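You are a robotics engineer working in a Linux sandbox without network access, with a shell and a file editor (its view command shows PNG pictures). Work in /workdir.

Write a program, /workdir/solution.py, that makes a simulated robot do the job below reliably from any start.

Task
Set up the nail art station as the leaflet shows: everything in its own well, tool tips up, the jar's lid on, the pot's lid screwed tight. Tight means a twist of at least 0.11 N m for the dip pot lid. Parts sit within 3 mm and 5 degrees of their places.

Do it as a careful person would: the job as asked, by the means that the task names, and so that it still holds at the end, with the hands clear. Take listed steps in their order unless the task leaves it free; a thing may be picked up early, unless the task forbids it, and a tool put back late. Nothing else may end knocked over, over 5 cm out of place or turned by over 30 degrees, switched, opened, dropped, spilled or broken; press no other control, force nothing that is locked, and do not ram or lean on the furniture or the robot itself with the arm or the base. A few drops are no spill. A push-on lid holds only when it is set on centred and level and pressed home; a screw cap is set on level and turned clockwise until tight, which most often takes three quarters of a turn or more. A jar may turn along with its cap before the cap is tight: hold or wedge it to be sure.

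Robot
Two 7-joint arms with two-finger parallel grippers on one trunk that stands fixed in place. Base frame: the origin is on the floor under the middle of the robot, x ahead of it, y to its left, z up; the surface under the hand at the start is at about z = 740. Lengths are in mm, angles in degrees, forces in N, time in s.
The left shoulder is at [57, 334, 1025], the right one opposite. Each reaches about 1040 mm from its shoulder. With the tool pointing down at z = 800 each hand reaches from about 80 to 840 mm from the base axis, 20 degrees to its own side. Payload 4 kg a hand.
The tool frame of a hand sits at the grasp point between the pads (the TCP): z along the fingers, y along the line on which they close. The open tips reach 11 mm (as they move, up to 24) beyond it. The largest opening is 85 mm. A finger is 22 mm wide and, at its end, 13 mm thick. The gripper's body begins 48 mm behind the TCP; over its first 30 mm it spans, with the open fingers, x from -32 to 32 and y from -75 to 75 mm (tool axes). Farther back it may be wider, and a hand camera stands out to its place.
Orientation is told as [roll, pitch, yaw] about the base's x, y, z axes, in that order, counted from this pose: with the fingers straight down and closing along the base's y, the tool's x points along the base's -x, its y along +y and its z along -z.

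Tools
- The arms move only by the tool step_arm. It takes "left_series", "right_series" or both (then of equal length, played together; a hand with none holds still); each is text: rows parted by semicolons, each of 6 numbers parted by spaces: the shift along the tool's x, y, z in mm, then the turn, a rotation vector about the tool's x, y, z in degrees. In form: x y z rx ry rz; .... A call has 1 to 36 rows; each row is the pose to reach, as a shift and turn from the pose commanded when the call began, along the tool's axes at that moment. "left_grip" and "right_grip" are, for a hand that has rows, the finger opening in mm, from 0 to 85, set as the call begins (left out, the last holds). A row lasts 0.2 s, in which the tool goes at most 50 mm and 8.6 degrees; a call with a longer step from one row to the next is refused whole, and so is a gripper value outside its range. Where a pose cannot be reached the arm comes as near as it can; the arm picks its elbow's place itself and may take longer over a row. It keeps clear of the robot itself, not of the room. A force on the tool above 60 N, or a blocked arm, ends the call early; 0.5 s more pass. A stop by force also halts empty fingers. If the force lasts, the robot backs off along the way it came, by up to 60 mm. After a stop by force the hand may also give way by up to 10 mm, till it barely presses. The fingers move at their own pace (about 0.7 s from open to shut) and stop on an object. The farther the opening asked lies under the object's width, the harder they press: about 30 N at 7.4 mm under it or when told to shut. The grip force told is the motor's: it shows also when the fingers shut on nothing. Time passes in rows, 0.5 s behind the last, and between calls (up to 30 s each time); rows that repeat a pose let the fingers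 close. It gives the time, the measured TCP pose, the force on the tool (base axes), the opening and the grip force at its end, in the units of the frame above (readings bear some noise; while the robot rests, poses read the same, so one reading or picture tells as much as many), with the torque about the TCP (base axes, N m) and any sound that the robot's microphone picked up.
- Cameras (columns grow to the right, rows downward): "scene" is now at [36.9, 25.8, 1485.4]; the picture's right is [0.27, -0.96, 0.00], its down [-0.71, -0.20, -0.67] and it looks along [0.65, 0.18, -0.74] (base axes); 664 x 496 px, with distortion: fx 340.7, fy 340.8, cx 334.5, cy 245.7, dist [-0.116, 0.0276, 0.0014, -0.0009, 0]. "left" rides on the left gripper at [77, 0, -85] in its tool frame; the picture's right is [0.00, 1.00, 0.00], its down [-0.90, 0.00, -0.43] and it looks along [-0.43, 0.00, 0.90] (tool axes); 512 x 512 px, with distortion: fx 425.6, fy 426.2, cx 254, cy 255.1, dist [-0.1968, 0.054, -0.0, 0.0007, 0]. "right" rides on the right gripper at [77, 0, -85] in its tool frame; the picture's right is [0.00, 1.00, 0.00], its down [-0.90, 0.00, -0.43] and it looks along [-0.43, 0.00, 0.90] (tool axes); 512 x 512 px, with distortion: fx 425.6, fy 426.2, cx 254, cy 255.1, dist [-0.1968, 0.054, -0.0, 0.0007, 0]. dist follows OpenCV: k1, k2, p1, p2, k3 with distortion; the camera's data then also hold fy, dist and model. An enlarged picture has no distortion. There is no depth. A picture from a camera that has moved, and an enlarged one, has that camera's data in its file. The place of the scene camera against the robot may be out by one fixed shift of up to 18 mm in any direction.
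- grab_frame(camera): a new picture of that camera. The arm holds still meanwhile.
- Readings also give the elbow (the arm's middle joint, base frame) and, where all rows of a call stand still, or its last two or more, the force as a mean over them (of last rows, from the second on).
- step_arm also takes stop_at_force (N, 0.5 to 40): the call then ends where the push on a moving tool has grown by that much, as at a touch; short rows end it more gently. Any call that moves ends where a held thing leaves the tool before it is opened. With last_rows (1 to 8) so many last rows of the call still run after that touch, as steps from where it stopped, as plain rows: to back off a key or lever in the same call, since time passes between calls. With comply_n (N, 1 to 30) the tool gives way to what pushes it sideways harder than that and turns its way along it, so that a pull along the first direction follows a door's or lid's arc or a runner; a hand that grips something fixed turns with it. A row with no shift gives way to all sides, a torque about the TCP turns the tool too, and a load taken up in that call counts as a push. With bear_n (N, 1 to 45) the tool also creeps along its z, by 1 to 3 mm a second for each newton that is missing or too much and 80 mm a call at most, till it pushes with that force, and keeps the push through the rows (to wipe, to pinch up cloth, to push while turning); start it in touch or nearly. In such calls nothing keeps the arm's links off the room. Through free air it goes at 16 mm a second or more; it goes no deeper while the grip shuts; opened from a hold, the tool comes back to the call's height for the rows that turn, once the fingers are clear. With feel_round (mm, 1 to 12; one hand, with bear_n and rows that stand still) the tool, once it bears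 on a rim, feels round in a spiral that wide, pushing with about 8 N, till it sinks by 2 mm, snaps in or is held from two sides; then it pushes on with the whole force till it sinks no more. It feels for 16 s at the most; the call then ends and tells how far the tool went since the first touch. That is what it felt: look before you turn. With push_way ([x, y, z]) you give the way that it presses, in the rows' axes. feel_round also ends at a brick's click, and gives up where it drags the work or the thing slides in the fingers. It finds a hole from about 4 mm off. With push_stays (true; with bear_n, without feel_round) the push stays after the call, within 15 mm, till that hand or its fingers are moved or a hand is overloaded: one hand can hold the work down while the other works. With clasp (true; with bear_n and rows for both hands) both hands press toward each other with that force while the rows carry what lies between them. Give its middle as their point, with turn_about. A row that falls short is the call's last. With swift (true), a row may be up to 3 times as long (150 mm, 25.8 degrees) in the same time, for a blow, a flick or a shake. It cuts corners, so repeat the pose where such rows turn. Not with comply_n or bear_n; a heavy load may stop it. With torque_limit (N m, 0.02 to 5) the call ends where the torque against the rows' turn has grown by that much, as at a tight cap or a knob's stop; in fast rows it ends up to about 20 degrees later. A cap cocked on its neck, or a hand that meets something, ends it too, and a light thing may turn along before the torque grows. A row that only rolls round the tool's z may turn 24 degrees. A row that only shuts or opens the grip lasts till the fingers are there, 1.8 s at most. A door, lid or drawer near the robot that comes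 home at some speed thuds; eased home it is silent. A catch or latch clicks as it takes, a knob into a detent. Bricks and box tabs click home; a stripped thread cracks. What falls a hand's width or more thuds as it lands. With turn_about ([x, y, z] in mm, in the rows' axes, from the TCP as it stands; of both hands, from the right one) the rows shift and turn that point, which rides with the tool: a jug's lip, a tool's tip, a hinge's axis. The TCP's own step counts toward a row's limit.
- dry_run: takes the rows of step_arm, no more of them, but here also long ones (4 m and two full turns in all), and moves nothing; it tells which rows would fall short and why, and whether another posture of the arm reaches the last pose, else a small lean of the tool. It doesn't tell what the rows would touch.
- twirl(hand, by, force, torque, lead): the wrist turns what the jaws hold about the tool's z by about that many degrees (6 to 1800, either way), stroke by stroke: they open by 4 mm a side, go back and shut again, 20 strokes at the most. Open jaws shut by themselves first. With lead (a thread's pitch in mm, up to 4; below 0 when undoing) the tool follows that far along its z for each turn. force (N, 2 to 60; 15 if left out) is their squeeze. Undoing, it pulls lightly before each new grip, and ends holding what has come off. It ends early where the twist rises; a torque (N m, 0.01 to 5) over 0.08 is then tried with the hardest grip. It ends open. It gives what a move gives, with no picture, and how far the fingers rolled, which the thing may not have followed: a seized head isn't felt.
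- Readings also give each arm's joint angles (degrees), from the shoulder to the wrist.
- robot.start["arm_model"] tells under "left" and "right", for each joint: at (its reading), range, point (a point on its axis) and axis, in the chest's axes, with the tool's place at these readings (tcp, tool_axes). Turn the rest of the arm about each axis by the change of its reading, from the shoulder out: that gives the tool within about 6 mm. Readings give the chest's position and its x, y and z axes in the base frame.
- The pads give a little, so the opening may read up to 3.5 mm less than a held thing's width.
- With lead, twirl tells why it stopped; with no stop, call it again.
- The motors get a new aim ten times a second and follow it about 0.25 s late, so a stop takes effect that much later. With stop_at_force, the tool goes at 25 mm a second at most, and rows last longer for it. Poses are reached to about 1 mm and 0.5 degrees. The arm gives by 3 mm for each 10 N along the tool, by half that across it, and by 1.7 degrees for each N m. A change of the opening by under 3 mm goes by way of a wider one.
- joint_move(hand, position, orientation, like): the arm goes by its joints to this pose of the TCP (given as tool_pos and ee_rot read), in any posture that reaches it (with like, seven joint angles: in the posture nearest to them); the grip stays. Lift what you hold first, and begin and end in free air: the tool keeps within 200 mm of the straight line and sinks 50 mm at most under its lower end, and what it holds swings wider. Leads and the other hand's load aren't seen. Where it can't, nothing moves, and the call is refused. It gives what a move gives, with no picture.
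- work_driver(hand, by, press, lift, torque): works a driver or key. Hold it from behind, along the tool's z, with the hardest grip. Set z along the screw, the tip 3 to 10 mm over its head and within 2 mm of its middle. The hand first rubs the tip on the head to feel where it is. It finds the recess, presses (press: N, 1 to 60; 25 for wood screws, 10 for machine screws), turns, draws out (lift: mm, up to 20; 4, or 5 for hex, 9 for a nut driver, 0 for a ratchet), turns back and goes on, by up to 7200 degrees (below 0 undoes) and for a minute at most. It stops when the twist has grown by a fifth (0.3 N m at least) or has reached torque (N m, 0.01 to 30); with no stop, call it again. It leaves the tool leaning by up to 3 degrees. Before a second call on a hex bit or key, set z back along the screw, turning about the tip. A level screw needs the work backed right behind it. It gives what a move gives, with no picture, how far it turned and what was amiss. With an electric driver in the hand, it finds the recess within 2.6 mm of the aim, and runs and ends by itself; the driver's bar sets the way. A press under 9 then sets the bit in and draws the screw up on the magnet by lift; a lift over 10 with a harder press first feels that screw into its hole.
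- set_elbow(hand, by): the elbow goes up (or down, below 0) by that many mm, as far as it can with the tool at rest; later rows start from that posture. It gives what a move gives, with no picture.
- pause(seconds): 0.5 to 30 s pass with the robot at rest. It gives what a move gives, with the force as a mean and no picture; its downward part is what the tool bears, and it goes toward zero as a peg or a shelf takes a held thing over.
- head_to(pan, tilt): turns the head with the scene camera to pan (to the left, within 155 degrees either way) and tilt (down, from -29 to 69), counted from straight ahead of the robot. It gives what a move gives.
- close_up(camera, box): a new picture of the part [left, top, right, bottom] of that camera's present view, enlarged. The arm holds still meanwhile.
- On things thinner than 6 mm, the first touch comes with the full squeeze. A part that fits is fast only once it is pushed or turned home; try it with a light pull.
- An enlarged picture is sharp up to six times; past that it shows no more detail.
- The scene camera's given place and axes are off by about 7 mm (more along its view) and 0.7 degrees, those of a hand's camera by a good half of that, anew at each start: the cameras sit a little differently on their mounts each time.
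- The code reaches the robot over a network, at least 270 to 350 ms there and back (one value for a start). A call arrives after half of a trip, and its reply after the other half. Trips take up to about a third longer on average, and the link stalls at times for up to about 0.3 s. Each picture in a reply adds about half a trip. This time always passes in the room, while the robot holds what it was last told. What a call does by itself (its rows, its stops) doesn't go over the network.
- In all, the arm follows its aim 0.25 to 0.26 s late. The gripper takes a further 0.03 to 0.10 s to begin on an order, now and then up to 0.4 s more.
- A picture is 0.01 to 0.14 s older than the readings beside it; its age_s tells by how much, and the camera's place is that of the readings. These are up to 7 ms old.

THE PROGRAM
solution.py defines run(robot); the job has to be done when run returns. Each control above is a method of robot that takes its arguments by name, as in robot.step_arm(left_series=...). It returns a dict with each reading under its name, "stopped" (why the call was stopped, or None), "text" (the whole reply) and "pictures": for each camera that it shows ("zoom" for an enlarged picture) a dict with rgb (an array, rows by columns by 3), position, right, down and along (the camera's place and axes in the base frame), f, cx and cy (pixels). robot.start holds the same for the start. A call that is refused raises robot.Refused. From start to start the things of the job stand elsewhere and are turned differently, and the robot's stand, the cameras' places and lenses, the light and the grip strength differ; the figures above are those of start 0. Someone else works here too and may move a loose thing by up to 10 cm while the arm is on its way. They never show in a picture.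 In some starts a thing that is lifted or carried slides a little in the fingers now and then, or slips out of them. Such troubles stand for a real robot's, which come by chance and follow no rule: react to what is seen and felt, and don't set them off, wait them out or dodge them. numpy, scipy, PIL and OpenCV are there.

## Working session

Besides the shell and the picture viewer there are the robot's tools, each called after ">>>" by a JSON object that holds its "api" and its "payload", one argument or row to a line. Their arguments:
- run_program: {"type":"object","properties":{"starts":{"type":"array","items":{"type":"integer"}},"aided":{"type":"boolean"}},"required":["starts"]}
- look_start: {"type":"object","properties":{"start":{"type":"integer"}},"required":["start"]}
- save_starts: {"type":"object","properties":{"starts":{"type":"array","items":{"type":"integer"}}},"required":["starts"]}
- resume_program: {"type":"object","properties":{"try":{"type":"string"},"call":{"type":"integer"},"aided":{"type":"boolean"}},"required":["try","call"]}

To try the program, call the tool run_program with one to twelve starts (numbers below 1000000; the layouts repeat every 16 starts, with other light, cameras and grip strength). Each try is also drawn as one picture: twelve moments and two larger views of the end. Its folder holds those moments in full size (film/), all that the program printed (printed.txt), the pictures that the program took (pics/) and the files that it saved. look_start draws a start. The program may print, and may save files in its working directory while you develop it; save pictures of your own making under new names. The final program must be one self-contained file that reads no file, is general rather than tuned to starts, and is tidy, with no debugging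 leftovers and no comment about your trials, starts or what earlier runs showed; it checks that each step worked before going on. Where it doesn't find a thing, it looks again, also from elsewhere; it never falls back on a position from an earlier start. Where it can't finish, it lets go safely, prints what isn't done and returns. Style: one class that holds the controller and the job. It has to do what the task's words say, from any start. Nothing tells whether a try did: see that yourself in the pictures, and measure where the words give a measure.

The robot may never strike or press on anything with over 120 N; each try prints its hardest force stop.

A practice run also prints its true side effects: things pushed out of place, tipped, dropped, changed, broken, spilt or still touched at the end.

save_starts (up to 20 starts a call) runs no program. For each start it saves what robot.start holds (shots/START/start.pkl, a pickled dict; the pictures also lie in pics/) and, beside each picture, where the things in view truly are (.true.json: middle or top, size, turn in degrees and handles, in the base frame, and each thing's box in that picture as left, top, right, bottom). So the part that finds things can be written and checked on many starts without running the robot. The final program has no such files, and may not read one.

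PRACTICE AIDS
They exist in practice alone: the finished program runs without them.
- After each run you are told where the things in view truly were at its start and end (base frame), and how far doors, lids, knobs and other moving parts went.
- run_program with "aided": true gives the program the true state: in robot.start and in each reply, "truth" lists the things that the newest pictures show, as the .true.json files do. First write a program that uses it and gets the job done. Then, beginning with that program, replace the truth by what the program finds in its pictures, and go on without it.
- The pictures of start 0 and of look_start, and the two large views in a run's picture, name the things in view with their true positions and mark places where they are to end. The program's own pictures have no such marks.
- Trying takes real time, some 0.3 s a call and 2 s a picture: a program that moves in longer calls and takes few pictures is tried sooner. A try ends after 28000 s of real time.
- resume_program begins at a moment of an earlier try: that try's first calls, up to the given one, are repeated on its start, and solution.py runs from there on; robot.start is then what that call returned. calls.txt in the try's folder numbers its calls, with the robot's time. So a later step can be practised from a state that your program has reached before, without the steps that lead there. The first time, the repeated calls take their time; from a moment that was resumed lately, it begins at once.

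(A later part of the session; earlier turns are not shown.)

```bash
cd /workdir; ls; ls dev; cat dev/build.sh; wc -l dev/p*.py
```

```text
dev
pics
runs
shots
solution.py
start0
__pycache__
a.png
b.png
build.sh
cam0.py
clean.sh
drop.py
drops.py
ed.py
exp1.py
final_020.py
fitshape.py
lib0.py
lint.py
list.py
m0.png
m1.png
m2.png
m3.png
mont.py
obs.pkl
p1_model.py
p2_parts.py
p3_vision.py
p4_hand.py
p5_robot.py
res.py
show.py
t1.py
t10.py
t11.py
t12.py
t13.py
t14.py
t15.py
t16.py
t17.py
t18.py
t19.py
t2.py
t20.py
t21.py
t22.py
t23.py
t24.py
t25.py
t26.py
t27.py
t28.py
t29.py
t3.py
t30.py
t31.py
t32.py
t33.py
t34.py
t35.py
t4.py
t5.py
t6.py
t7.py
t8.py
t9.py
tail.py
v.py
#!/bin/bash
cd /workdir
cat dev/p1_model.py dev/p2_parts.py dev/p3_vision.py dev/p4_hand.py dev/p5_robot.py > solution.py
[ "$1" = final ] || cat dev/tail.py >> solution.py
[ -n "$1" -a "$1" != final ] && cat "$1" >> solution.py
python3 -c "import ast;ast.parse(open('/workdir/solution.py').read())"
  149 dev/p1_model.py
   72 dev/p2_parts.py
  525 dev/p3_vision.py
  107 dev/p4_hand.py
 1005 dev/p5_robot.py
 1858 total
```

```bash
cd /workdir/dev; ./build.sh final; md5sum ../solution.py final_020.py; cat p1_model.py p2_parts.py p4_hand.py
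```

```text
0014b5f37f9503395bfb93eab054743a  ../solution.py
0014b5f37f9503395bfb93eab054743a  final_020.py
"""Sets up the nail art station as its leaflet shows.

The head's camera finds the organiser and the parts by fitting their outlines, and the hands' cameras
are calibrated on the organiser.  Each part is looked at again before it is gripped and over its place,
is lowered by feel, and is checked once it is let go.  Tools pass from hand to hand to get their tips up.
After a setback the hands are freed and the part is looked for anew.

Lengths are in mm and angles in degrees.  A pose is a 4 x 4 matrix; a part's own frame has its
origin in the middle of its underside and z along its axis.
"""
from contextlib import suppress
from functools import lru_cache
from itertools import islice, product
from types import SimpleNamespace

import cv2
import numpy as np
from scipy.ndimage import maximum_filter1d
from scipy.spatial import ConvexHull, cKDTree
from scipy.spatial.transform import Rotation

# ---------------------------------------------------------------------------------- geometry

UP = np.array([0.0, 0.0, 1.0])
inv = np.linalg.inv
norm = np.linalg.norm


def shift(x=0.0, y=0.0, z=0.0):
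    pose = np.eye(4)
    pose[:3, 3] = x, y, z
    return pose


def turn(x=0.0, y=0.0, z=0.0):
    """The turn by a rotation vector."""
    pose = np.eye(4)
    pose[:3, :3] = Rotation.from_rotvec([x, y, z], degrees=True).as_matrix()
    return pose


def step(vector):
    """The pose for a shift and a rotation vector."""
    return shift(*vector[:3]) @ turn(*vector[3:])


def vector_of(pose):
    return np.r_[pose[:3, 3], Rotation.from_matrix(pose[:3, :3]).as_rotvec(degrees=True)]


def apply(pose, points):
    return np.asarray(points, float) @ pose[:3, :3].T + pose[:3, 3]


def wrap(angle, period=360.0):
    return (angle + period / 2) % period - period / 2


def bearing(way):
    return np.degrees(np.arctan2(way[1], way[0]))


def angle_between(a, b):
    return np.degrees(np.arctan2(norm(np.cross(a, b)), np.dot(a, b)))


def tilt_of(pose):
    return angle_between(pose[:3, 2], UP)


def levelled(pose):
    """The nearest pose that is upright, upside down or on its side."""
    axis = pose[:3, 2]
    wanted = axis * ([0, 0, 1] if abs(axis[2]) > 0.7 else [1, 1, 0])
    return pose @ turn(*np.degrees(np.cross(axis, wanted / norm(wanted)) @ pose[:3, :3]))


def ramp(value, zero, one):
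    return np.clip((value - zero) / (one - zero), 0.0, 1.0)


def grid(reach, pitch):
    """Level offsets within a circle."""
    line = np.arange(-(reach // pitch), reach // pitch + 1) * pitch
    spots = np.stack(np.meshgrid(line, line, [0.0]), -1).reshape(-1, 3)
    return spots[norm(spots, axis=1) <= reach + 1e-6]


# ------------------------------------------------------------------------------------ shapes


def ring(z, size, power=2.0, centre=(0.0, 0.0)):
    """A level circle; with a higher power, a square with rounded corners."""
    angle = np.linspace(0, 2 * np.pi, 40, endpoint=False)
    cos, sin = np.cos(angle), np.sin(angle)
    radius = size / (abs(cos) ** power + abs(sin) ** power) ** (1 / power)
    return np.c_[centre[0] + radius * cos, centre[1] + radius * sin, 0 * angle + z]


def rectangle(z, half_x, half_y, centre=(0.0, 0.0)):
    signs = np.array([[1, 1], [-1, 1], [-1, -1], [1, -1]])
    return np.c_[signs * [half_x, half_y] + centre, [z] * 4]


def solid(colour, *loops):
    """The convex body round these loops of points."""
    corners = np.vstack(loops).astype(float)
    hull = ConvexHull(corners)
    middle = (corners.min(0) + corners.max(0)) / 2
    return SimpleNamespace(colour=colour, corners=corners, faces=corners[hull.simplices], middle=middle,
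                           planes=np.unique(hull.equations.round(4), axis=0),
                           reach=norm(corners - middle, axis=1).max())


def lathe(colour, *profile):
    return solid(colour, *(ring(*section) for section in profile))


def skin(body):
    """Points spread over a body's surface."""
    pitch = np.clip(body.reach / 8, 6, 12)
    count = int(2 * body.reach / pitch) + 1
    shares = np.array([(a, b, count - a - b) for a in range(count + 1) for b in range(count + 1 - a)])
    points = np.vstack([body.corners, *(shares / count @ body.faces)])
    return points[np.unique(np.round(points / pitch), axis=0, return_index=True)[1]]


def part(solids, rims=(), square=False, mouth=None, **facts):
    """A part: its convex bodies, the one of its telling colour first, and its sharp edges.

    The mouth is one more edge, the inner one of a hollow end.
    """
    corners = np.vstack([body.corners for body in solids])
    rims = rims if mouth is None else [*rims, mouth]
    return SimpleNamespace(solids=solids, rims=rims, corners=corners, height=corners[:, 2].max(),
                           radius=norm(corners[:, :2], axis=1).max(), square=square, mouth=mouth,
                           skin=np.vstack([skin(body) for body in solids]), **facts)


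def gap(bodies, pose, points):
    """The least distance, or somewhat less, from these points to the bodies at this pose."""
    local, least = apply(inv(pose), points), 50.0
    for body in bodies:
        near = local[(abs(local - body.middle) < body.reach + least).all(1)]
        if len(near):
            least = min(least, (near @ body.planes[:, :3].T + body.planes[:, 3]).max(1).min())
    return least


# ------------------------------------------------------------------------------- the station

DESK = 740.0        # the desk's height until it has been measured
WORK_AREA = (230, 920, -540, 680)
TOP = 34.0          # the organiser's height
WELLS = {           # middle, half size and depth of each well in the organiser's frame
    "jar": (-32.3, 40.4, 27.2, 20), "pot": (-110.0, 40.4, 26.3, 22),
    "saucer": (107.3, -39.8, 29.2, 7), "cocoa": (39.6, -41.6, 16.2, 18),
    "jade": (-12.4, -41.5, 16.3, 18), "ivory": (-64.4, -41.5, 16.3, 18),
    "amber": (-118.0, -41.5, 18.7, 18), "flat brush": (119.6, 45.2, 4.9, 27.5),
    "striping brush": (79.6, 45.2, 4.9, 27.5), "marbling tool": (39.6, 45.2, 4.9, 27.5),
}
ORGANISER = part(
    [solid("wood", rectangle(0, 150, 80), rectangle(TOP, 150, 80))],
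    [rectangle(TOP, size, size, (x, y)) if name in ("pot", "jade", "ivory") else ring(TOP, size, 2, (x, y))
     for name, (x, y, size, _) in WELLS.items()], square=True)
LEAFLET = part([solid("paper", rectangle(0, 210, 1.5), rectangle(265, 210, 1.5, (0, 135)))], square=True)
REST = part([solid(None, rectangle(0, 36, 56), rectangle(18, 36, 56))])


def sunk(organiser, points):
    """How deep the deepest of these points lies in the desk or the organiser, with some leeway at edges."""
    x, y, z = np.moveaxis(apply(inv(organiser), points), -1, 0)
    surface = TOP * ((abs(x) < 147) & (abs(y) < 77))
    for a, b, size, depth in WELLS.values():
        surface = surface - depth * (np.maximum(abs(x - a), abs(y - b)) < size + 3)
    return (surface - z).max(-1)


def bottle(colour, cap, size, power):
    body = lathe(colour, (4, size, power), (27.5, size, power), (33, size - 1.4, power), (36.4, 11.5))
    return part([body, lathe(cap, (36.4, 10.85), (73, 9.7), (76, 9))], [ring(76, 9)], square=power > 2,
                tips=43, width=21, period=90 if power > 2 else None, holds=((17, 2 * size), (50, 21), (66, 20)))


def tool(colour, length, period=None):
    head = [lathe("steel", (100, 3.9), (105, 3.8), (118, 2.3)), lathe(None, (118, 1.5), (length, 1))]
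    return part([lathe(colour, (0, 2.8), (2, 3.9), (100, 3.9)), *head],
                tips=77, width=8, period=period, holds=((48, 8), (12, 8), (30, 8), (66, 8), (88, 8)))


# tips: how far above its underside a part is gripped, and width: how wide it is there.
# holds: such heights and widths for a grip from the side or from below; the first is its waist.
# period: the turn after which it looks the same in the leaflet (None: any turn).
PARTS = {
    "jar": part([lathe("purple", (0, 25.3), (1.2, 26), (58, 26))], [ring(58, 26)], mouth=ring(58, 23.1),
                tips=34, width=52, period=None, holds=((14, 52), (29, 52), (44, 52))),
    "pot": part([lathe("teal", (0, 24.1, 5), (1.6, 25, 5), (50.5, 25, 5), (54.4, 22.4, 5)),
                 lathe("teal", (54.4, 19.4), (64, 19.4))], [ring(64, 19.4), ring(63.5, 17.5)],
                square=True, tips=32, width=50, period=180, holds=((14, 50), (28, 50), (42, 50))),
    "jar lid": part([lathe("beech", (7.4, 27), (12.7, 27)), lathe("beech", (12.7, 6.7), (28.5, 8), (30, 5.7)),
                     lathe(None, (0, 22), (7.4, 22.8))],
                    [ring(12.7, 27)], tips=16.5, width=16, period=None, holds=((10, 54), (22, 16))),
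    "pot lid": part([lathe("pink", (0, 23.8), (12.3, 23.8), (14, 22.7))], [ring(14, 22.7)],
                    mouth=ring(0, 21), tips=3.5, width=47, period=None, holds=((6, 47),)),
    "saucer": part([lathe("cream", (2, 28.3), (18, 28.3))], [ring(18, 28.3)], mouth=ring(18, 24.9),
                   tips=11, width=56, period=360, holds=((9, 56),)),
    "cocoa": bottle("brown", "white", 15, 2),
    "jade": bottle("green", "white", 15, 4.1),
    "ivory": bottle("cream", "black", 15, 4.1),
    "amber": bottle("orange", "black", 17.5, 2),
    "flat brush": tool("yellow", 131, 180),
    "striping brush": tool("blue", 140),
    "marbling tool": tool("red", 134),
}
LABELS = [np.array([(-15, y, 26), (15, y, 26), (15, y, 48.5), (-15, y, 48.5)]) for y in (-25, 25)]
CLOSED_POT = part([PARTS["pot"].solids[0], lathe("pink", (55, 23.8), (67.3, 23.8), (69, 22.7))],
                  [ring(69, 22.7), *LABELS], square=True, tips=32, width=50, period=180, holds=((14, 50),))
TOOLS = ("flat brush", "striping brush", "marbling tool")
SQUARE_BOTTLES = ("jade", "ivory")
LIDS = {"jar lid": ("jar", 51.0), "pot lid": ("pot", 55.0)}     # what each closes, and at which height

# ---------------------------------------------------------------------------- hands and arms

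SIDES = {"left": 1, "right": -1}
OTHER = {"left": "right", "right": "left"}
DOWN = np.diag([-1.0, 1.0, -1.0, 1.0])
MOUNT = shift(77, 0, -85) @ turn(y=-25.5) @ turn(z=90)      # a hand camera's pose by the drawing
UPPER_ARM, FOREARM, WRIST = 421.0, 314.0, 310.0
STEEP = 60      # the most that a hand leans when it sets a part down upright


def hand_pose(point, yaw, lean=0.0):
    """Fingers down, or leaning so that they point away from the camera's side."""
    return shift(*point) @ turn(z=yaw) @ turn(y=-lean) @ DOWN


def fingertip(width):
    """How far the fingertips reach beyond the grasp point at this opening."""
    return np.sqrt(57.5 ** 2 - (width / 2 - 5.5) ** 2) - 33


@lru_cache(maxsize=None)
def grasp_on(name, yaw, lean=0, hold=None):
    """A hand's pose in a part's frame: on its upper end, or across it at a hold (a height and its width)."""
    model, slant = PARTS[name], np.radians(abs(lean))
    if hold:
        return hand_pose([0, 0, hold[0]], yaw, lean) @ shift(z=8 - fingertip(hold[1]))
    height = max(model.tips + 8, 2.5 + 8 * np.cos(slant) + 11 * np.sin(slant))
    return hand_pose([0, 0, height], yaw, lean) @ shift(z=8 - fingertip(model.width))


@lru_cache
def hand_solids(width):
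    """The hand's bodies at this opening; the four of the fingers come first."""
    tip, half = fingertip(width), width / 2
    pad = (11, [(half, tip), (half + 9, tip), (half + 14, tip - 12), (half + 14, tip - 38), (half, tip - 38)])
    links = (19, [(half + 1, tip - 40), (half + 17, tip - 28), (half + 32, tip - 50), (66, -72), (8, -80)])
    fingers = [solid(None, [(x, side * y, z) for x in (-depth, depth) for y, z in profile])
               for depth, profile in (pad, links) for side in (-1, 1)]
    return [*fingers, solid(None, rectangle(-48, 32, 45), rectangle(-78, 38, 68), rectangle(-100, 40, 68)),
            solid(None, rectangle(-68, 32, 48, (64, 0)), rectangle(-130, 36, 48, (68, 0))),
            solid(None, ring(-100, 50)[::5], ring(-WRIST - 45, 50)[::5])]


def hand_bodies(width):
    return hand_solids(int(np.clip(round(width), 0, 85)))


def lookout(pose):
    """The pose from which a hand looks at what it is about to grip, or has let go of."""
    return pose @ shift(z=-100)


def posture(shoulder, pose):
    """For an arm with its elbow up: how far it is stretched, and its wrist's bend and roll.

    The roll runs from 0 to 360 between the last joint's stops.
    """
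    span = apply(pose, [0, 0, -WRIST]) - shoulder
    stretch = norm(span)
    along = span / stretch
    rising = UP - along * along[2]
    near = (UPPER_ARM ** 2 - FOREARM ** 2 + stretch ** 2) / (2 * stretch)
    forearm = span - near * along - np.sqrt(max(UPPER_ARM ** 2 - near ** 2, 0)) * rising / norm(rising)
    pivot = np.cross(forearm, pose[:3, 2]) @ pose[:3, :3]
    return stretch, angle_between(forearm, pose[:3, 2]), np.degrees(np.arctan2(-pivot[0], pivot[1])) % 360


def strain(shoulder, pose):
    """How awkward a pose is for an arm: infinite where it is out of reach."""
    stretch, bend, roll = posture(shoulder, pose)
    from_trunk = norm(apply(pose, [0, 0, -WRIST])[:2])
    if not (280 < stretch < 715 and 12 < bend < 108 and 25 < roll < 335 and from_trunk > 250):
        return np.inf
    return (8 * ((roll - 180) / 120) ** 2 + max(stretch - 680, 0) / 4 + max(330 - stretch, 0) / 4
            + max(25 - bend, 0))


def drawn_in(shoulder, pose):
    """A pose with the fingers down that is near this one, and no harder to reach."""
    spot = min(apply(pose, [[0, 0, 0], [0, 0, -WRIST]]), key=lambda spot: norm((spot - shoulder)[:2]))
    return hand_pose([*spot[:2], pose[2, 3]], attitude_of(pose)[0])


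def attitude_of(pose):
    """A hand's yaw, pitch and roll, counted from fingers down."""
    return Rotation.from_matrix((pose @ DOWN)[:3, :3]).as_euler("ZYX", degrees=True)


def between(start, end, count, extra=0.0):
    """So many poses on the way from start to end, with an extra turn about the vertical."""
    first = attitude_of(start)
    change = wrap(attitude_of(end) - first) + [extra, 0, 0]
    poses = []
    for share in np.arange(1, count + 1) / count:
        pose = shift(*(start[:3, 3] + share * (end[:3, 3] - start[:3, 3])))
        pose[:3, :3] = Rotation.from_euler("ZYX", first + share * change, degrees=True).as_matrix()
        poses.append(pose @ DOWN)
    return poses


def line(start, end, pace=40.0, extra=0.0):
    """The rows from start to end, none longer than pace."""
    swing = norm(wrap(attitude_of(end) - attitude_of(start)) + [extra, 0, 0])
    count = max(norm(end[:3, 3] - start[:3, 3]) / pace, swing / 7.5, 1)
    return between(start, end, int(np.ceil(count - 1e-6)), extra)
```

```bash
cd /workdir/dev; cat p3_vision.py
```

```text
# ------------------------------------------------------------------------------------ vision

# Hue with its spread, saturation range, and brightness range counted in the desk's brightness.
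COLOURS = {
    "wood": (26, 13, 0.30, 0.80, 0.7, 99), "beech": (36, 18, 0.00, 0.68, 1.3, 99),
    "teal": (166, 20, 0.28, 1.00, 0.0, 99), "purple": (282, 42, 0.17, 0.75, 0.0, 99),
    "pink": (333, 16, 0.22, 0.80, 0.8, 99), "orange": (25, 12, 0.72, 1.00, 0.6, 99),
    "green": (128, 24, 0.38, 1.00, 0.0, 99), "brown": (14, 26, 0.30, 1.00, 0.0, 1.5),
    "cream": (40, 25, 0.00, 0.42, 1.3, 99), "white": (40, 180, 0.00, 0.28, 1.4, 99),
    "black": (40, 180, 0.00, 0.60, 0.0, 1.0), "red": (352, 14, 0.50, 1.00, 0.6, 99),
    "blue": (221, 16, 0.42, 1.00, 0.5, 99), "yellow": (52, 11, 0.36, 1.00, 1.0, 99),
    "steel": (40, 180, 0.00, 0.32, 1.2, 99), "paper": (50, 24, 0.06, 0.26, 0.85, 99),
    "desk": (40, 180, 0.00, 0.26, 0.0, 99),
}


def make_view(picture, pose, ground):
    """A picture with its lens and its camera's pose, balanced so that the desk at these spots is grey."""
    rgb = cv2.GaussianBlur(picture["rgb"].astype(np.float32), (0, 0), 0.7)
    view = SimpleNamespace(
        rgb=rgb, pose=pose, focal=np.array([picture["f"], picture.get("fy", picture["f"])]),
        centre=np.array([picture["cx"], picture["cy"]]), size=np.array(rgb.shape[1::-1]),
        lens=np.array(picture.get("dist", np.zeros(5))), likeness={}, blockers=[])
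    pixels = project(view, ground)
    colours = sample(rgb, pixels[in_picture(view, pixels)])
    for colours, tint in ((colours, 0.45), (rgb.reshape(-1, 3), 0.27)):
        top = colours.max(1, initial=0)
        grey = colours[(top - colours.min(1, initial=255) < tint * top) & (top > 20) & (top < 215)]
        if len(grey) > 15:
            break
    desk = np.median(grey, axis=0) if len(grey) else np.full(3, 70.0)
    gain = 1 + (desk.mean() / desk - 1) * ramp(rgb.max(2), 255, 215)[..., None]
    view.hsv, view.level = cv2.cvtColor((rgb * gain).astype(np.float32), cv2.COLOR_RGB2HSV), min(desk.mean(), 130)
    return view


def camera_pose(picture):
    pose = shift(*picture["position"])
    axes = np.stack([picture["right"], picture["down"], picture["along"]], 1)
    pose[:3, :3] = Rotation.from_matrix(axes).as_matrix()
    return pose


def project(view, points):
    """The pixels at which these points show."""
    local = (points - view.pose[:3, 3]) @ view.pose[:3, :3]
    depth = np.maximum(local[..., 2], 1.0)
    x, y = np.clip(local[..., 0] / depth, -2, 2), np.clip(local[..., 1] / depth, -2, 2)
    k1, k2, p1, p2, k3 = view.lens
    r = x * x + y * y
    gain = 1 + r * (k1 + r * (k2 + r * k3))
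    bent = np.stack([x * gain + 2 * p1 * x * y + p2 * (r + 2 * x * x),
                     y * gain + 2 * p2 * x * y + p1 * (r + 2 * y * y)], -1)
    return bent * view.focal + view.centre


def pixels_per_mm(view, point):
    return view.focal[0] / max((point - view.pose[:3, 3]) @ view.pose[:3, 2], 50.0)


def in_picture(view, pixels, margin=2.0):
    return ((pixels >= margin) & (pixels <= view.size - 1 - margin)).all(-1)


def sample(image, pixels):
    """The image at these pixels, and nought outside it."""
    flat = pixels.reshape(-1, 2).astype(np.float32)
    padded = np.vstack([flat, np.zeros((1024 - len(flat) % 1024, 2), np.float32)])
    values = cv2.remap(image, padded.reshape(-1, 1024, 2), None, cv2.INTER_LINEAR)
    return values.reshape(len(padded), -1)[:len(flat)].reshape(pixels.shape[:-1] + image.shape[2:])


def likeness(view, colour):
    """How much each pixel looks like the colour, from 0 to 1."""
    if colour not in view.likeness:
        hue, spread, pale, deep, dark, bright = COLOURS[colour]
        h, s, v = cv2.split(view.hsv)
        glare = ramp(v, 180, 215)       # bright colours pale and drift
        tint = ramp(abs(wrap(h - hue)) - 12 * glare, spread + 10, spread)
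        shade = ramp(v / view.level, dark - 0.25, dark) * ramp(v / view.level, bright + 0.5, bright)
        depth = ramp(s, deep + 0.12, deep)
        if pale:
            depth *= ramp(s * (1 + 0.5 * glare), max(pale - 0.12, pale / 2), pale)
        else:
            tint = np.maximum(tint, ramp(s, 0.2, 0.1))
        burnt = 0.6 * ramp(view.rgb.min(2), 205, 235) * (dark >= 0.8)       # light colours burn out to white
        view.likeness[colour] = np.maximum(tint * shade * depth, burnt).astype(np.float32)
    return view.likeness[colour]


def hidden(eye, points, blockers):
    """Which points lie behind or in one of the blockers: (solid, pose, added thickness)."""
    covered = np.zeros(len(points), bool)
    for body, pose, margin in blockers:
        back = inv(pose)
        start = apply(back, eye)
        rays = apply(back, points) - start
        nearest = np.clip(rays @ (body.middle - start) / (rays * rays).sum(1), 0, 1)
        near = norm(start + nearest[:, None] * rays - body.middle, axis=1) < body.reach + margin + 1
        if near.any():
            outside = body.planes[:, :3] @ start + body.planes[:, 3] - margin
            slope = rays[near] @ body.planes[:, :3].T
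            crossing = -outside / np.where(abs(slope) < 1e-9, 1e-9, slope)
            enter = np.where(slope < 0, crossing, 0).max(1)
            leave = np.where(slope >= 0, crossing, 1).min(1)
            covered[near] |= np.maximum(enter, 0) < np.minimum(leave, 1)
    return covered


def outline(view, model, pose, blockers=()):
    """Points on the edges that a part shows at this pose, with their normals in the picture."""
    eye = view.pose[:3, 3]
    loops = []
    for index, body in enumerate(model.solids):
        if body.colour is None:
            continue
        local = apply(inv(view.pose) @ pose, body.corners)
        flat = (local[:, :2] / np.maximum(local[:, 2:], 1.0)).astype(np.float32)
        order = cv2.convexHull(flat, clockwise=False, returnPoints=False).ravel()
        loops.append((index, body.corners[order]))
    loops += [(-1, rim) for rim in model.rims]
    pitch = max(model.radius, model.height / 2) ** 0.5 / 2.6
    points, tangents, owners = [], [], []
    for index, loop in loops:
        sides = np.roll(loop, -1, 0) - loop
        shares = np.maximum(norm(sides, axis=1) / pitch, 0.6)
        ends = np.cumsum(shares)
        marks = np.arange(0.5, ends[-1])
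        which = np.searchsorted(ends, marks)
        points.append(loop[which] + sides[which] * (1 - (ends[which] - marks) / shares[which])[:, None])
        tangents.append(sides[which] / norm(sides[which], axis=1)[:, None])
        owners.append(np.full(len(marks), index))
    points, tangents, owners = np.vstack(points), np.vstack(tangents), np.concatenate(owners)
    world = apply(pose, points)
    pixels = project(view, world)
    along = project(view, apply(pose, points + 0.1 * tangents)) - pixels
    normals = np.c_[along[:, 1], -along[:, 0]] / (norm(along, axis=1)[:, None] + 1e-9)
    facing = ~hidden(eye, world, [(body, pose, -0.25) for body in model.solids])
    shown = facing & ~hidden(eye, world, [*view.blockers, *blockers])
    return SimpleNamespace(points=points[shown], normals=normals[shown], owners=owners[shown],
                           whole=max(facing.sum(), 1))


def shown_share(view, model, pose, blockers):
    """How much of a part at this pose would show in the picture."""
    edges = outline(view, model, pose, blockers)
    return in_picture(view, project(view, apply(pose, edges.points))).sum() / edges.whole


def contrast(one, other):
    return norm(one - other, axis=-1) / ((one + other).mean(-1) + 40)


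def scores(view, model, edges, world, inset):
    """For sets of edge points: how well the colours fit, and how much contrast the edges have."""
    pixels = project(view, world)
    inner, outer = pixels - inset * edges.normals, pixels + inset * edges.normals
    seen = in_picture(view, pixels, inset)
    change = ramp(contrast(sample(view.rgb, inner), sample(view.rgb, outer)), 0.02, 0.22) * seen
    coloured, weight = 0.0, 1e-6
    for index, body in enumerate(model.solids):
        own = edges.owners == index
        if own.any():
            like = likeness(view, body.colour)
            fit = sample(like, inner[:, own]) * change[:, own]
            if body.colour != "black":
                fit *= 1 - 0.5 * sample(like, outer[:, own])
            share = (2.0 if index == 0 else 0.3 if body.colour == "black" else 1.0)
            coloured = coloured + share * fit.mean(1)
            weight += share
    return coloured / weight + np.zeros(len(world)), change.sum(1) / max(len(edges.points), 1)


def measure(view, edges, pose, reach):
    """The nearest clear edge in the picture across each edge point, within so many pixels."""
    pixels = project(view, apply(pose, edges.points))
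    pitch = 0.5 if reach < 8 else 1.0
    offsets = np.arange(-reach - 3 * pitch, reach + 3.1 * pitch, pitch)
    line = pixels[:, None] + edges.normals[:, None] * offsets[:, None]
    profile = sample(view.rgb, line)
    slope = norm(profile[:, 4:] - profile[:, :-4], axis=-1)
    strength = contrast(profile[:, 4:], profile[:, :-4])[:, 1:-1]
    peak = (slope[:, 1:-1] >= slope[:, :-2]) & (slope[:, 1:-1] > slope[:, 2:])
    merit = peak * np.minimum(strength, 0.5) * np.exp(-0.5 * (offsets[3:-3] / reach) ** 2)
    best, row = merit.argmax(1), np.arange(len(pixels))
    left, middle, right = (slope[row, best + k] for k in range(3))
    offset = offsets[3:-3][best] + pitch * 0.5 * (left - right) / (left - 2 * middle + right - 1e-6)
    weight = peak[row, best] * ramp(strength[row, best], 0.025, 0.14) * in_picture(view, line).all(1)
    offset = np.where(weight > 0, offset, 0.0)
    return SimpleNamespace(view=view, points=edges.points, normals=edges.normals, weight=weight,
                           pixels=pixels + edges.normals * offset[:, None], outer=edges.owners >= 0)


def misfit(marks, pose, swell):
    """By how many pixels the edges of a part at this pose, with its outline swollen, miss the measured ones."""
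    pixels = project(marks.view, apply(pose, marks.points))
    return ((pixels - marks.pixels) * marks.normals).sum(1) + swell * marks.outer


def solve(residuals, weight, start, spread, scale, rounds=3):
    """Robust least squares, each unknown drawn to nought according to its spread."""
    unknowns = np.array(start, float)
    pull = 1 / np.asarray(spread, float) ** 2
    for _ in range(rounds):
        error = residuals(unknowns)
        slopes = np.stack([residuals(unknowns + nudge) - error
                           for nudge in 0.01 * np.eye(len(unknowns))], 1) / 0.01
        weighted = slopes.T * (weight / (1 + (error / scale) ** 2) / (2 * scale) ** 2)
        unknowns -= np.linalg.solve(weighted @ slopes + np.diag(pull),
                                    weighted @ error + pull * unknowns)
    return unknowns


def refine(views, model, posed, spread, reach, blockers=()):
    """Fits a part's edges to the pictures from so many mm off.  posed(unknowns) gives its pose.

    One more unknown stands for how much thinner or thicker blur and shading make the part look.
    """
    unknowns = np.zeros(len(spread) + 1)
    pose = posed(unknowns[:-1])
    for share, least in ((1.0, 3.5), (0.7, 3.0), (0.45, 2.5), (0.25, 2.0), (0.1, 2.0)):
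        shown = [(view, outline(view, model, pose, blockers)) for view in views]
        shown = [(view, edges) for view, edges in shown
                 if in_picture(view, project(view, apply(pose, edges.points))).sum() >= 12]
        if not shown:
            return SimpleNamespace(pose=pose, score=0.0, support=0.0)
        pixels = [max(share * reach * pixels_per_mm(view, pose[:3, 3]), least) for view, _ in shown]
        marks = [measure(view, edges, pose, far) for (view, edges), far in zip(shown, pixels)]
        unknowns = solve(lambda u: np.concatenate([misfit(some, posed(u[:-1]), u[-1]) for some in marks]),
                         np.concatenate([some.weight for some in marks]), unknowns, [*spread, 0.2],
                         max(max(pixels) / 5, 0.45), rounds=2)
        pose = posed(unknowns[:-1])
    colour, support, share = np.transpose([grade(model, edges, some, pose, np.clip(unknowns[-1], -0.8, 0.8))
                                           for (_, edges), some in zip(shown, marks)])
    colour, support = (np.average(values, weights=share) for values in (colour, support))
    enough = ramp(share.max(), 0.08, 0.3)
    return SimpleNamespace(pose=pose, score=np.sqrt(support * colour) * enough, support=support * enough)


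def grade(model, edges, marks, pose, swell):
    """How well a fit's colours and edges agree with the picture, and how much of it shows: 0 to 1."""
    view, world = marks.view, apply(pose, edges.points)
    seen = max(in_picture(view, project(view, world)).sum(), 1)
    scale = pixels_per_mm(view, world.mean(0))
    close = ramp(abs(misfit(marks, pose, swell)), max(1.6, 0.8 * scale), max(0.8, 0.4 * scale))
    colour = scores(view, model, edges, world[None], max(1.8, 1.3 * scale))[0][0] * len(world) / seen
    return min(colour, 1.0), (marks.weight * close).sum() / seen, seen / min(edges.whole, 250)


def about_middle(model, pose, vector):
    """The pose shifted, and turned about the part's middle, along the axes of its frame of reference."""
    middle = apply(pose, [0, 0, model.height / 2])
    return shift(*middle) @ step(vector) @ shift(*-middle) @ pose


def refine_level(views, model, pose, blockers=(), reach=5.0, rise=0.01):
    """Fits a part that rests on something level, whose height is known to within rise."""
    swivel = 10 if model.square or abs(pose[2, 2]) < 0.99 else 0.01
    return refine(views, model, lambda u: about_middle(model, pose, [*u[:3], 0, 0, u[3]]),
                  [2 * reach, 2 * reach, rise, swivel], reach, blockers)


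def polish(views, model, pose, blockers=(), reach=5.0, rise=0.01):
    """The best of several level fits that begin close together, since edges side by side can trap one."""
    fits = [refine_level(views, model, pose, blockers, reach, rise)]
    if fits[0].support < 0.85:
        fits += [refine_level(views, model, shift(*nudge) @ fits[0].pose, blockers, 2.5, rise)
                 for nudge in ring(0, 3)[::8]]
    return max(fits, key=lambda fit: fit.score + fit.support)


def refine_freely(views, model, pose, blockers=(), reach=4.0, tilt=5.0):
    return refine(views, model, lambda u: about_middle(model, pose, u),
                  [2 * reach] * 3 + [tilt] * 3, reach, blockers)


def refine_leaning(views, model, pose, blockers=(), reach=4.0):
    """Fits a part that stands in a well, in which it may lean."""
    return refine(views, model, lambda u: about_middle(model, pose, [*u[:2], 0, *u[2:], 0]),
                  [4, 4, 3, 3], reach, blockers)


def probes(body, attitude):
    """A few points within a body in this attitude."""
    spokes = body.corners[::len(body.corners) // 7] - body.middle
    return apply(attitude, body.middle + np.vstack([0.4 * spokes, 0.88 * spokes]))


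def ratings(view, model, attitude, spots, blockers=()):
    """How well a part in this attitude matches the picture at each of these spots, which lie close together."""
    edges = outline(view, model, shift(*spots.mean(0)) @ attitude, blockers)
    if len(edges.points) < 0.25 * edges.whole:
        return np.zeros(len(spots))
    thin = slice(None, None, max(len(edges.points) // int(1.5 * model.radius + 20), 1))
    edges = SimpleNamespace(points=edges.points[thin], normals=edges.normals[thin], owners=edges.owners[thin])
    inset = max(2.5 * pixels_per_mm(view, spots.mean(0) + apply(attitude, model.solids[0].middle)), 2.0)
    colour, edge = scores(view, model, edges, spots[:, None] + apply(attitude, edges.points), inset)
    return colour * (0.5 + edge)


def distinct(guesses, keep):
    """So many of the best rated poses, leaving out those that are much like a better one."""
    chosen = []
    for _, pose in sorted(guesses, key=lambda guess: -guess[0]):
        gaps = (vector_of(inv(other) @ pose) for other in chosen)
        if len(chosen) < keep and all(norm(apart[:3]) > 12 or norm(apart[3:]) > 20 for apart in gaps):
            chosen.append(pose)
    return chosen


def search(view, model, attitudes, spots, blockers=(), keep=4):
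    """The likeliest poses of a part, from these attitudes (poses over the origin) at these spots."""
    body, eye, guesses = model.solids[0], view.pose[:3, 3], []
    present = cv2.blur(likeness(view, body.colour), (5, 5))
    spots = spots[in_picture(view, project(view, spots), -60)]
    for attitude in attitudes:
        likely = spots[sample(present, project(view, spots[:, None] + probes(body, attitude))).mean(1) > 0.2]
        tiles = np.round(likely[:, :2] / (0.3 * (eye[2] - DESK)))
        for tile in np.unique(tiles, axis=0):
            group = likely[(tiles == tile).all(1)]
            total = ratings(view, model, attitude, group)
            guesses += [(total[k], shift(*group[k]) @ attitude) for k in np.argsort(-total)[:6] if total[k] > 0]
    return [pose for pose in distinct(guesses, 3 * keep)
            if hidden(eye, apply(pose, body.corners[::5]), blockers).mean() <= 0.8][:keep]


def plan_of(views, colour, spots):
    """How much each spot shows the colour in any of the pictures."""
    return np.max([sample(likeness(view, colour), project(view, spots)) for view in views], axis=0)


def desk_spots(views, height):
    """Spots that have the desk's colour all round them."""
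    spots = sheet(WORK_AREA, 5, height)
    plan = (cv2.blur(plan_of(views, "desk", spots), (5, 5)) > 0.7).astype(np.uint8)
    plan = cv2.dilate(np.pad(plan, 30), np.ones((21, 21)))
    plan = cv2.erode(plan, np.ones((31, 31)))[30:-30, 30:-30]
    return spots[::4, ::4][plan[::4, ::4] > 0]


def stencil(views, colour, spots, inner, outer, keep=3, yaws=range(0, 180, 4)):
    """Level poses at which a box of this colour shows within an outer box that lacks it.

    The spots are a square grid; a box is given by its least and greatest x and y.
    """
    plan = plan_of(views, colour, spots)
    pitch = spots[1, 0, 0] - spots[0, 0, 0]
    half = int(norm(np.abs(outer).reshape(2, 2).max(1)) / pitch) + 1
    offsets = np.moveaxis(np.mgrid[-half:half + 1, -half:half + 1], 0, -1) * pitch
    best, turns = np.zeros(plan.shape), np.zeros(plan.shape)
    for yaw in yaws:
        x, y = np.moveaxis(offsets @ turn(z=yaw)[:2, :2], -1, 0)
        inside, around = (ramp(np.min([x - a, b - x, y - c, d - y], axis=0), -pitch / 2, pitch / 2)
                          for a, b, c, d in (inner, outer))
        kernel = inside / inside.sum() - (around - inside) / (around - inside).sum()
        answer = cv2.filter2D(plan, -1, kernel.astype(np.float32), borderType=cv2.BORDER_CONSTANT)
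        best, turns = np.maximum(best, answer), np.where(answer > best, yaw, turns)
    poses = []
    while len(poses) < keep and best.max() > 0.15:
        cell = np.unravel_index(best.argmax(), best.shape)
        poses.append(shift(*spots[cell]) @ turn(z=turns[cell]))
        best[norm(spots - spots[cell], axis=-1) < 0.4 * (inner[1] - inner[0])] = 0
    return poses


def around(point, reach):
    return point[0] - reach, point[0] + reach, point[1] - reach, point[1] + reach


def sheet(area, pitch, height):
    """A square grid of spots over an area, which is given by its least and greatest x and y."""
    lines = np.arange(*area[:2], pitch), np.arange(*area[2:], pitch), [height]
    return np.stack(np.meshgrid(*lines, indexing="ij"), -1)[:, :, 0].astype(float)


def girth(model):
    return model.holds[0][1]


def lying(model, pose):
    """A part on its side along the pose's x, the middle of its main body over the pose's origin."""
    return pose @ shift(-model.solids[0].middle[2], 0, girth(model) / 2) @ turn(y=90) @ turn(z=90)


def find_upright(views, model, area, height, blockers):
    """Fits of a part that stands at this height in the area."""
    attitudes = [turn(z=yaw) for yaw in ((0, 30, 60) if model.square else (0,))]
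    spots = sheet(area, 3.5, height).reshape(-1, 3)
    return [refine_level(views, model, pose, blockers)
            for view in views for pose in search(view, model, attitudes, spots, blockers)]


def find_lying(views, model, area, height, blockers):
    """Fits of a part that lies on its side at about this height in the area."""
    box = np.array([-1, 1, 0, 0]) * model.solids[0].middle[2] + np.array([0, 0, -1, 1]) * girth(model) / 2
    spots = sheet(area, 2.0, height + girth(model) / 2)
    poses = stencil(views, model.solids[0].colour, spots, box, box + [-10, 10, -7, 7], keep=4)
    return [refine_level(views, model, lying(model, pose @ shift(z=-girth(model) / 2) @ turn(z=yaw)),
                         blockers, reach=6.0) for pose in poses for yaw in (0, 180)]


def patches(views, model, area, floor, blockers):
    """Up to three clouds of spots at which the pictures agree on a patch of a part's colour and size."""
    spots = np.vstack([sheet(area, 4, floor + height).reshape(-1, 3) for height in range(4, 112, 4)])
    merits = []
    for view in views:
        like, size = likeness(view, model.solids[0].colour), girth(model) * pixels_per_mm(view, spots.mean(0))
        patch = cv2.GaussianBlur(like, (0, 0), size / 5) - cv2.GaussianBlur(like, (0, 0), 0.8 * size)
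        merits.append(sample(patch, project(view, spots)))
    likely = np.sort(merits, axis=0)[-2] > 0.06
    spots, merits = spots[likely], np.array(merits)[:, likely]
    shown = np.array([in_picture(view, project(view, spots))
                      & ~hidden(view.pose[:3, 3], spots, [*view.blockers, *blockers]) for view in views])
    merit = (np.sqrt(merits.clip(0)) * shown).sum(0) / (shown.sum(0) + 0.5) * (shown.sum(0) > 1)
    clouds = []
    while len(clouds) < 3 and merit.max(initial=0) > 0.15:
        apart = norm(spots - spots[merit.argmax()], axis=1)
        near = apart < model.solids[0].reach
        clouds.append(spots[np.argsort(-merit * near)[:min((merit * near > 0.6 * merit.max()).sum(), 900)]])
        merit[near] = 0
    return clouds


def all_attitudes(model):
    """Attitudes spread over all the ways that a part may point, with its main body's middle at the origin."""
    middle = model.solids[0].middle
    pitch = np.clip(600 / (model.height - middle[2]), 8, 15)
    return [turn(z=azimuth) @ turn(y=tilt) @ turn(z=spin) @ shift(*-middle)
            for tilt in np.linspace(0, 180, 2 * round(90 / pitch) + 1)
            for azimuth in np.linspace(0, 360, int(360 / pitch * np.sin(np.radians(tilt))) + 1, endpoint=False)
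            for spin in ((30, 60, 90) if model.square else (90,))]


def find_anyhow(views, model, cloud, organiser, blockers):
    """Fits of a part in any attitude, with the middle of its main body in this cloud of spots."""
    body, guesses, centre = model.solids[0], [], cloud.mean(0)
    present = [cv2.blur(likeness(view, body.colour), (5, 5)) for view in views]
    blockers = [blocker for blocker in blockers
                if norm(apply(blocker[1], blocker[0].middle) - centre) < blocker[0].reach + 110]
    for attitude in all_attitudes(model):
        spots = cloud[sunk(organiser, cloud[:, None] + apply(attitude, body.corners[::6])) < 3]
        points = spots[:, None] + probes(body, attitude)
        merit = np.mean([sample(image, project(view, points)).mean(1) for view, image in zip(views, present)], axis=0)
        if (merit > 0.2).any():
            spots = spots[np.argsort(-merit)[:80]]
            guesses.append((merit.max(), attitude, spots))
    rated = []
    for _, attitude, spots in sorted(guesses, key=lambda guess: -guess[0])[:600]:
        total = sum(ratings(view, model, attitude, spots, blockers) for view in views)
        rated.append((total.max(), shift(*spots[total.argmax()]) @ attitude))
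    return [refine_freely(views, model, pose, blockers, reach=6, tilt=10) for pose in distinct(rated, 6)]


def end_over_end(model, pose):
    middle = model.solids[0].middle
    return pose @ shift(*middle) @ turn(x=180) @ shift(*-middle)


def right_way_up(views, model, fit, blockers):
    """This fit or the one end over end, whichever has the part's mouth where the pictures show one."""
    if model.mouth is None:
        return fit
    mouth = SimpleNamespace(**{**vars(model), "rims": [model.mouth]})
    turned = refine_freely(views, model, end_over_end(model, fit.pose), blockers, reach=2)

    def evidence(fit):
        shown = []
        for view in views:
            edges = outline(view, mouth, fit.pose, blockers)
            marks = measure(view, edges, fit.pose, 2.0)
            shown += list((marks.weight * (abs(misfit(marks, fit.pose, 0)) < 1.2))[edges.owners < 0])
        return (sum(shown) + 8) / (len(shown) + 20)

    chosen = max(fit, turned, key=evidence) if turned.score > fit.score - 0.2 else fit
    return SimpleNamespace(pose=chosen.pose, score=max(fit.score, chosen.score), support=chosen.support)


def best_of(fits):
    return max(fits, key=lambda fit: fit.score, default=SimpleNamespace(pose=None, score=0.0, support=0.0))


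def surest(fits):
    """The fit whose edges agree best with the pictures, whatever its colours."""
    return max(fits, key=lambda fit: fit.support)


def dots_turn(view, pose):
    """How far the saucer's orange and blue dots are turned from where this pose has them, or None."""
    floor = grid(15, 0.4) + [0, 0, 5.5]
    red, _, blue = sample(view.rgb, project(view, apply(pose, floor))).T
    warmth = (red - blue) / (red + blue + 10)
    dots = []
    for tint in (warmth - np.median(warmth), np.median(warmth) - warmth):
        core = np.argsort(-tint)[:30]
        near = norm(floor - np.median(floor[core], axis=0), axis=1) < 5
        weights = near * ramp(tint / (tint[core[20]] + 1e-6), 0.3, 0.6) + 1e-9
        dots.append(np.average(floor, axis=0, weights=weights))
    if abs(norm(dots[1] - dots[0]) - 17) > 2:
        return None
    return bearing(dots[1] - dots[0]) + 31.5


def foot_turn(view, pose):
    """How far a square bottle is turned from this pose, by the slant of its near lower edge; 0 if that is hidden."""
    eye = apply(inv(pose), view.pose[:3, 3])
    across = np.linspace(-8, 8, 25)
    edge = np.c_[(15 ** 4.1 - abs(across) ** 4.1) ** (1 / 4.1), across, 0 * across]
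    band = apply(turn(z=bearing(eye) - wrap(bearing(eye), 90)), edge) + np.arange(-3, 8, 0.5)[:, None, None] * UP
    if not 12 < angle_between(eye, UP) < 65 or hidden(view.pose[:3, 3], apply(pose, band[-1]), view.blockers).any():
        return 0.0

    def sharpness(by):
        return norm(np.diff(sample(view.rgb, project(view, apply(pose @ turn(z=by), band))).mean(1), axis=0))

    return max(np.arange(-12, 12.1, 0.5), key=sharpness)


def slit_turn(view, pose):
    """By how much (0 or 90) the slit in the pot's sponge, which runs along its labels, is turned, or None."""
    sponge = grid(11, 0.5) + [0, 0, 63]
    red = sample(view.rgb, project(view, apply(pose, sponge)))[:, 0]
    along, across, _ = sponge[np.argsort(red)[:60]].var(0)
    return 0 if along > 4 * across else 90 if across > 4 * along else None
```

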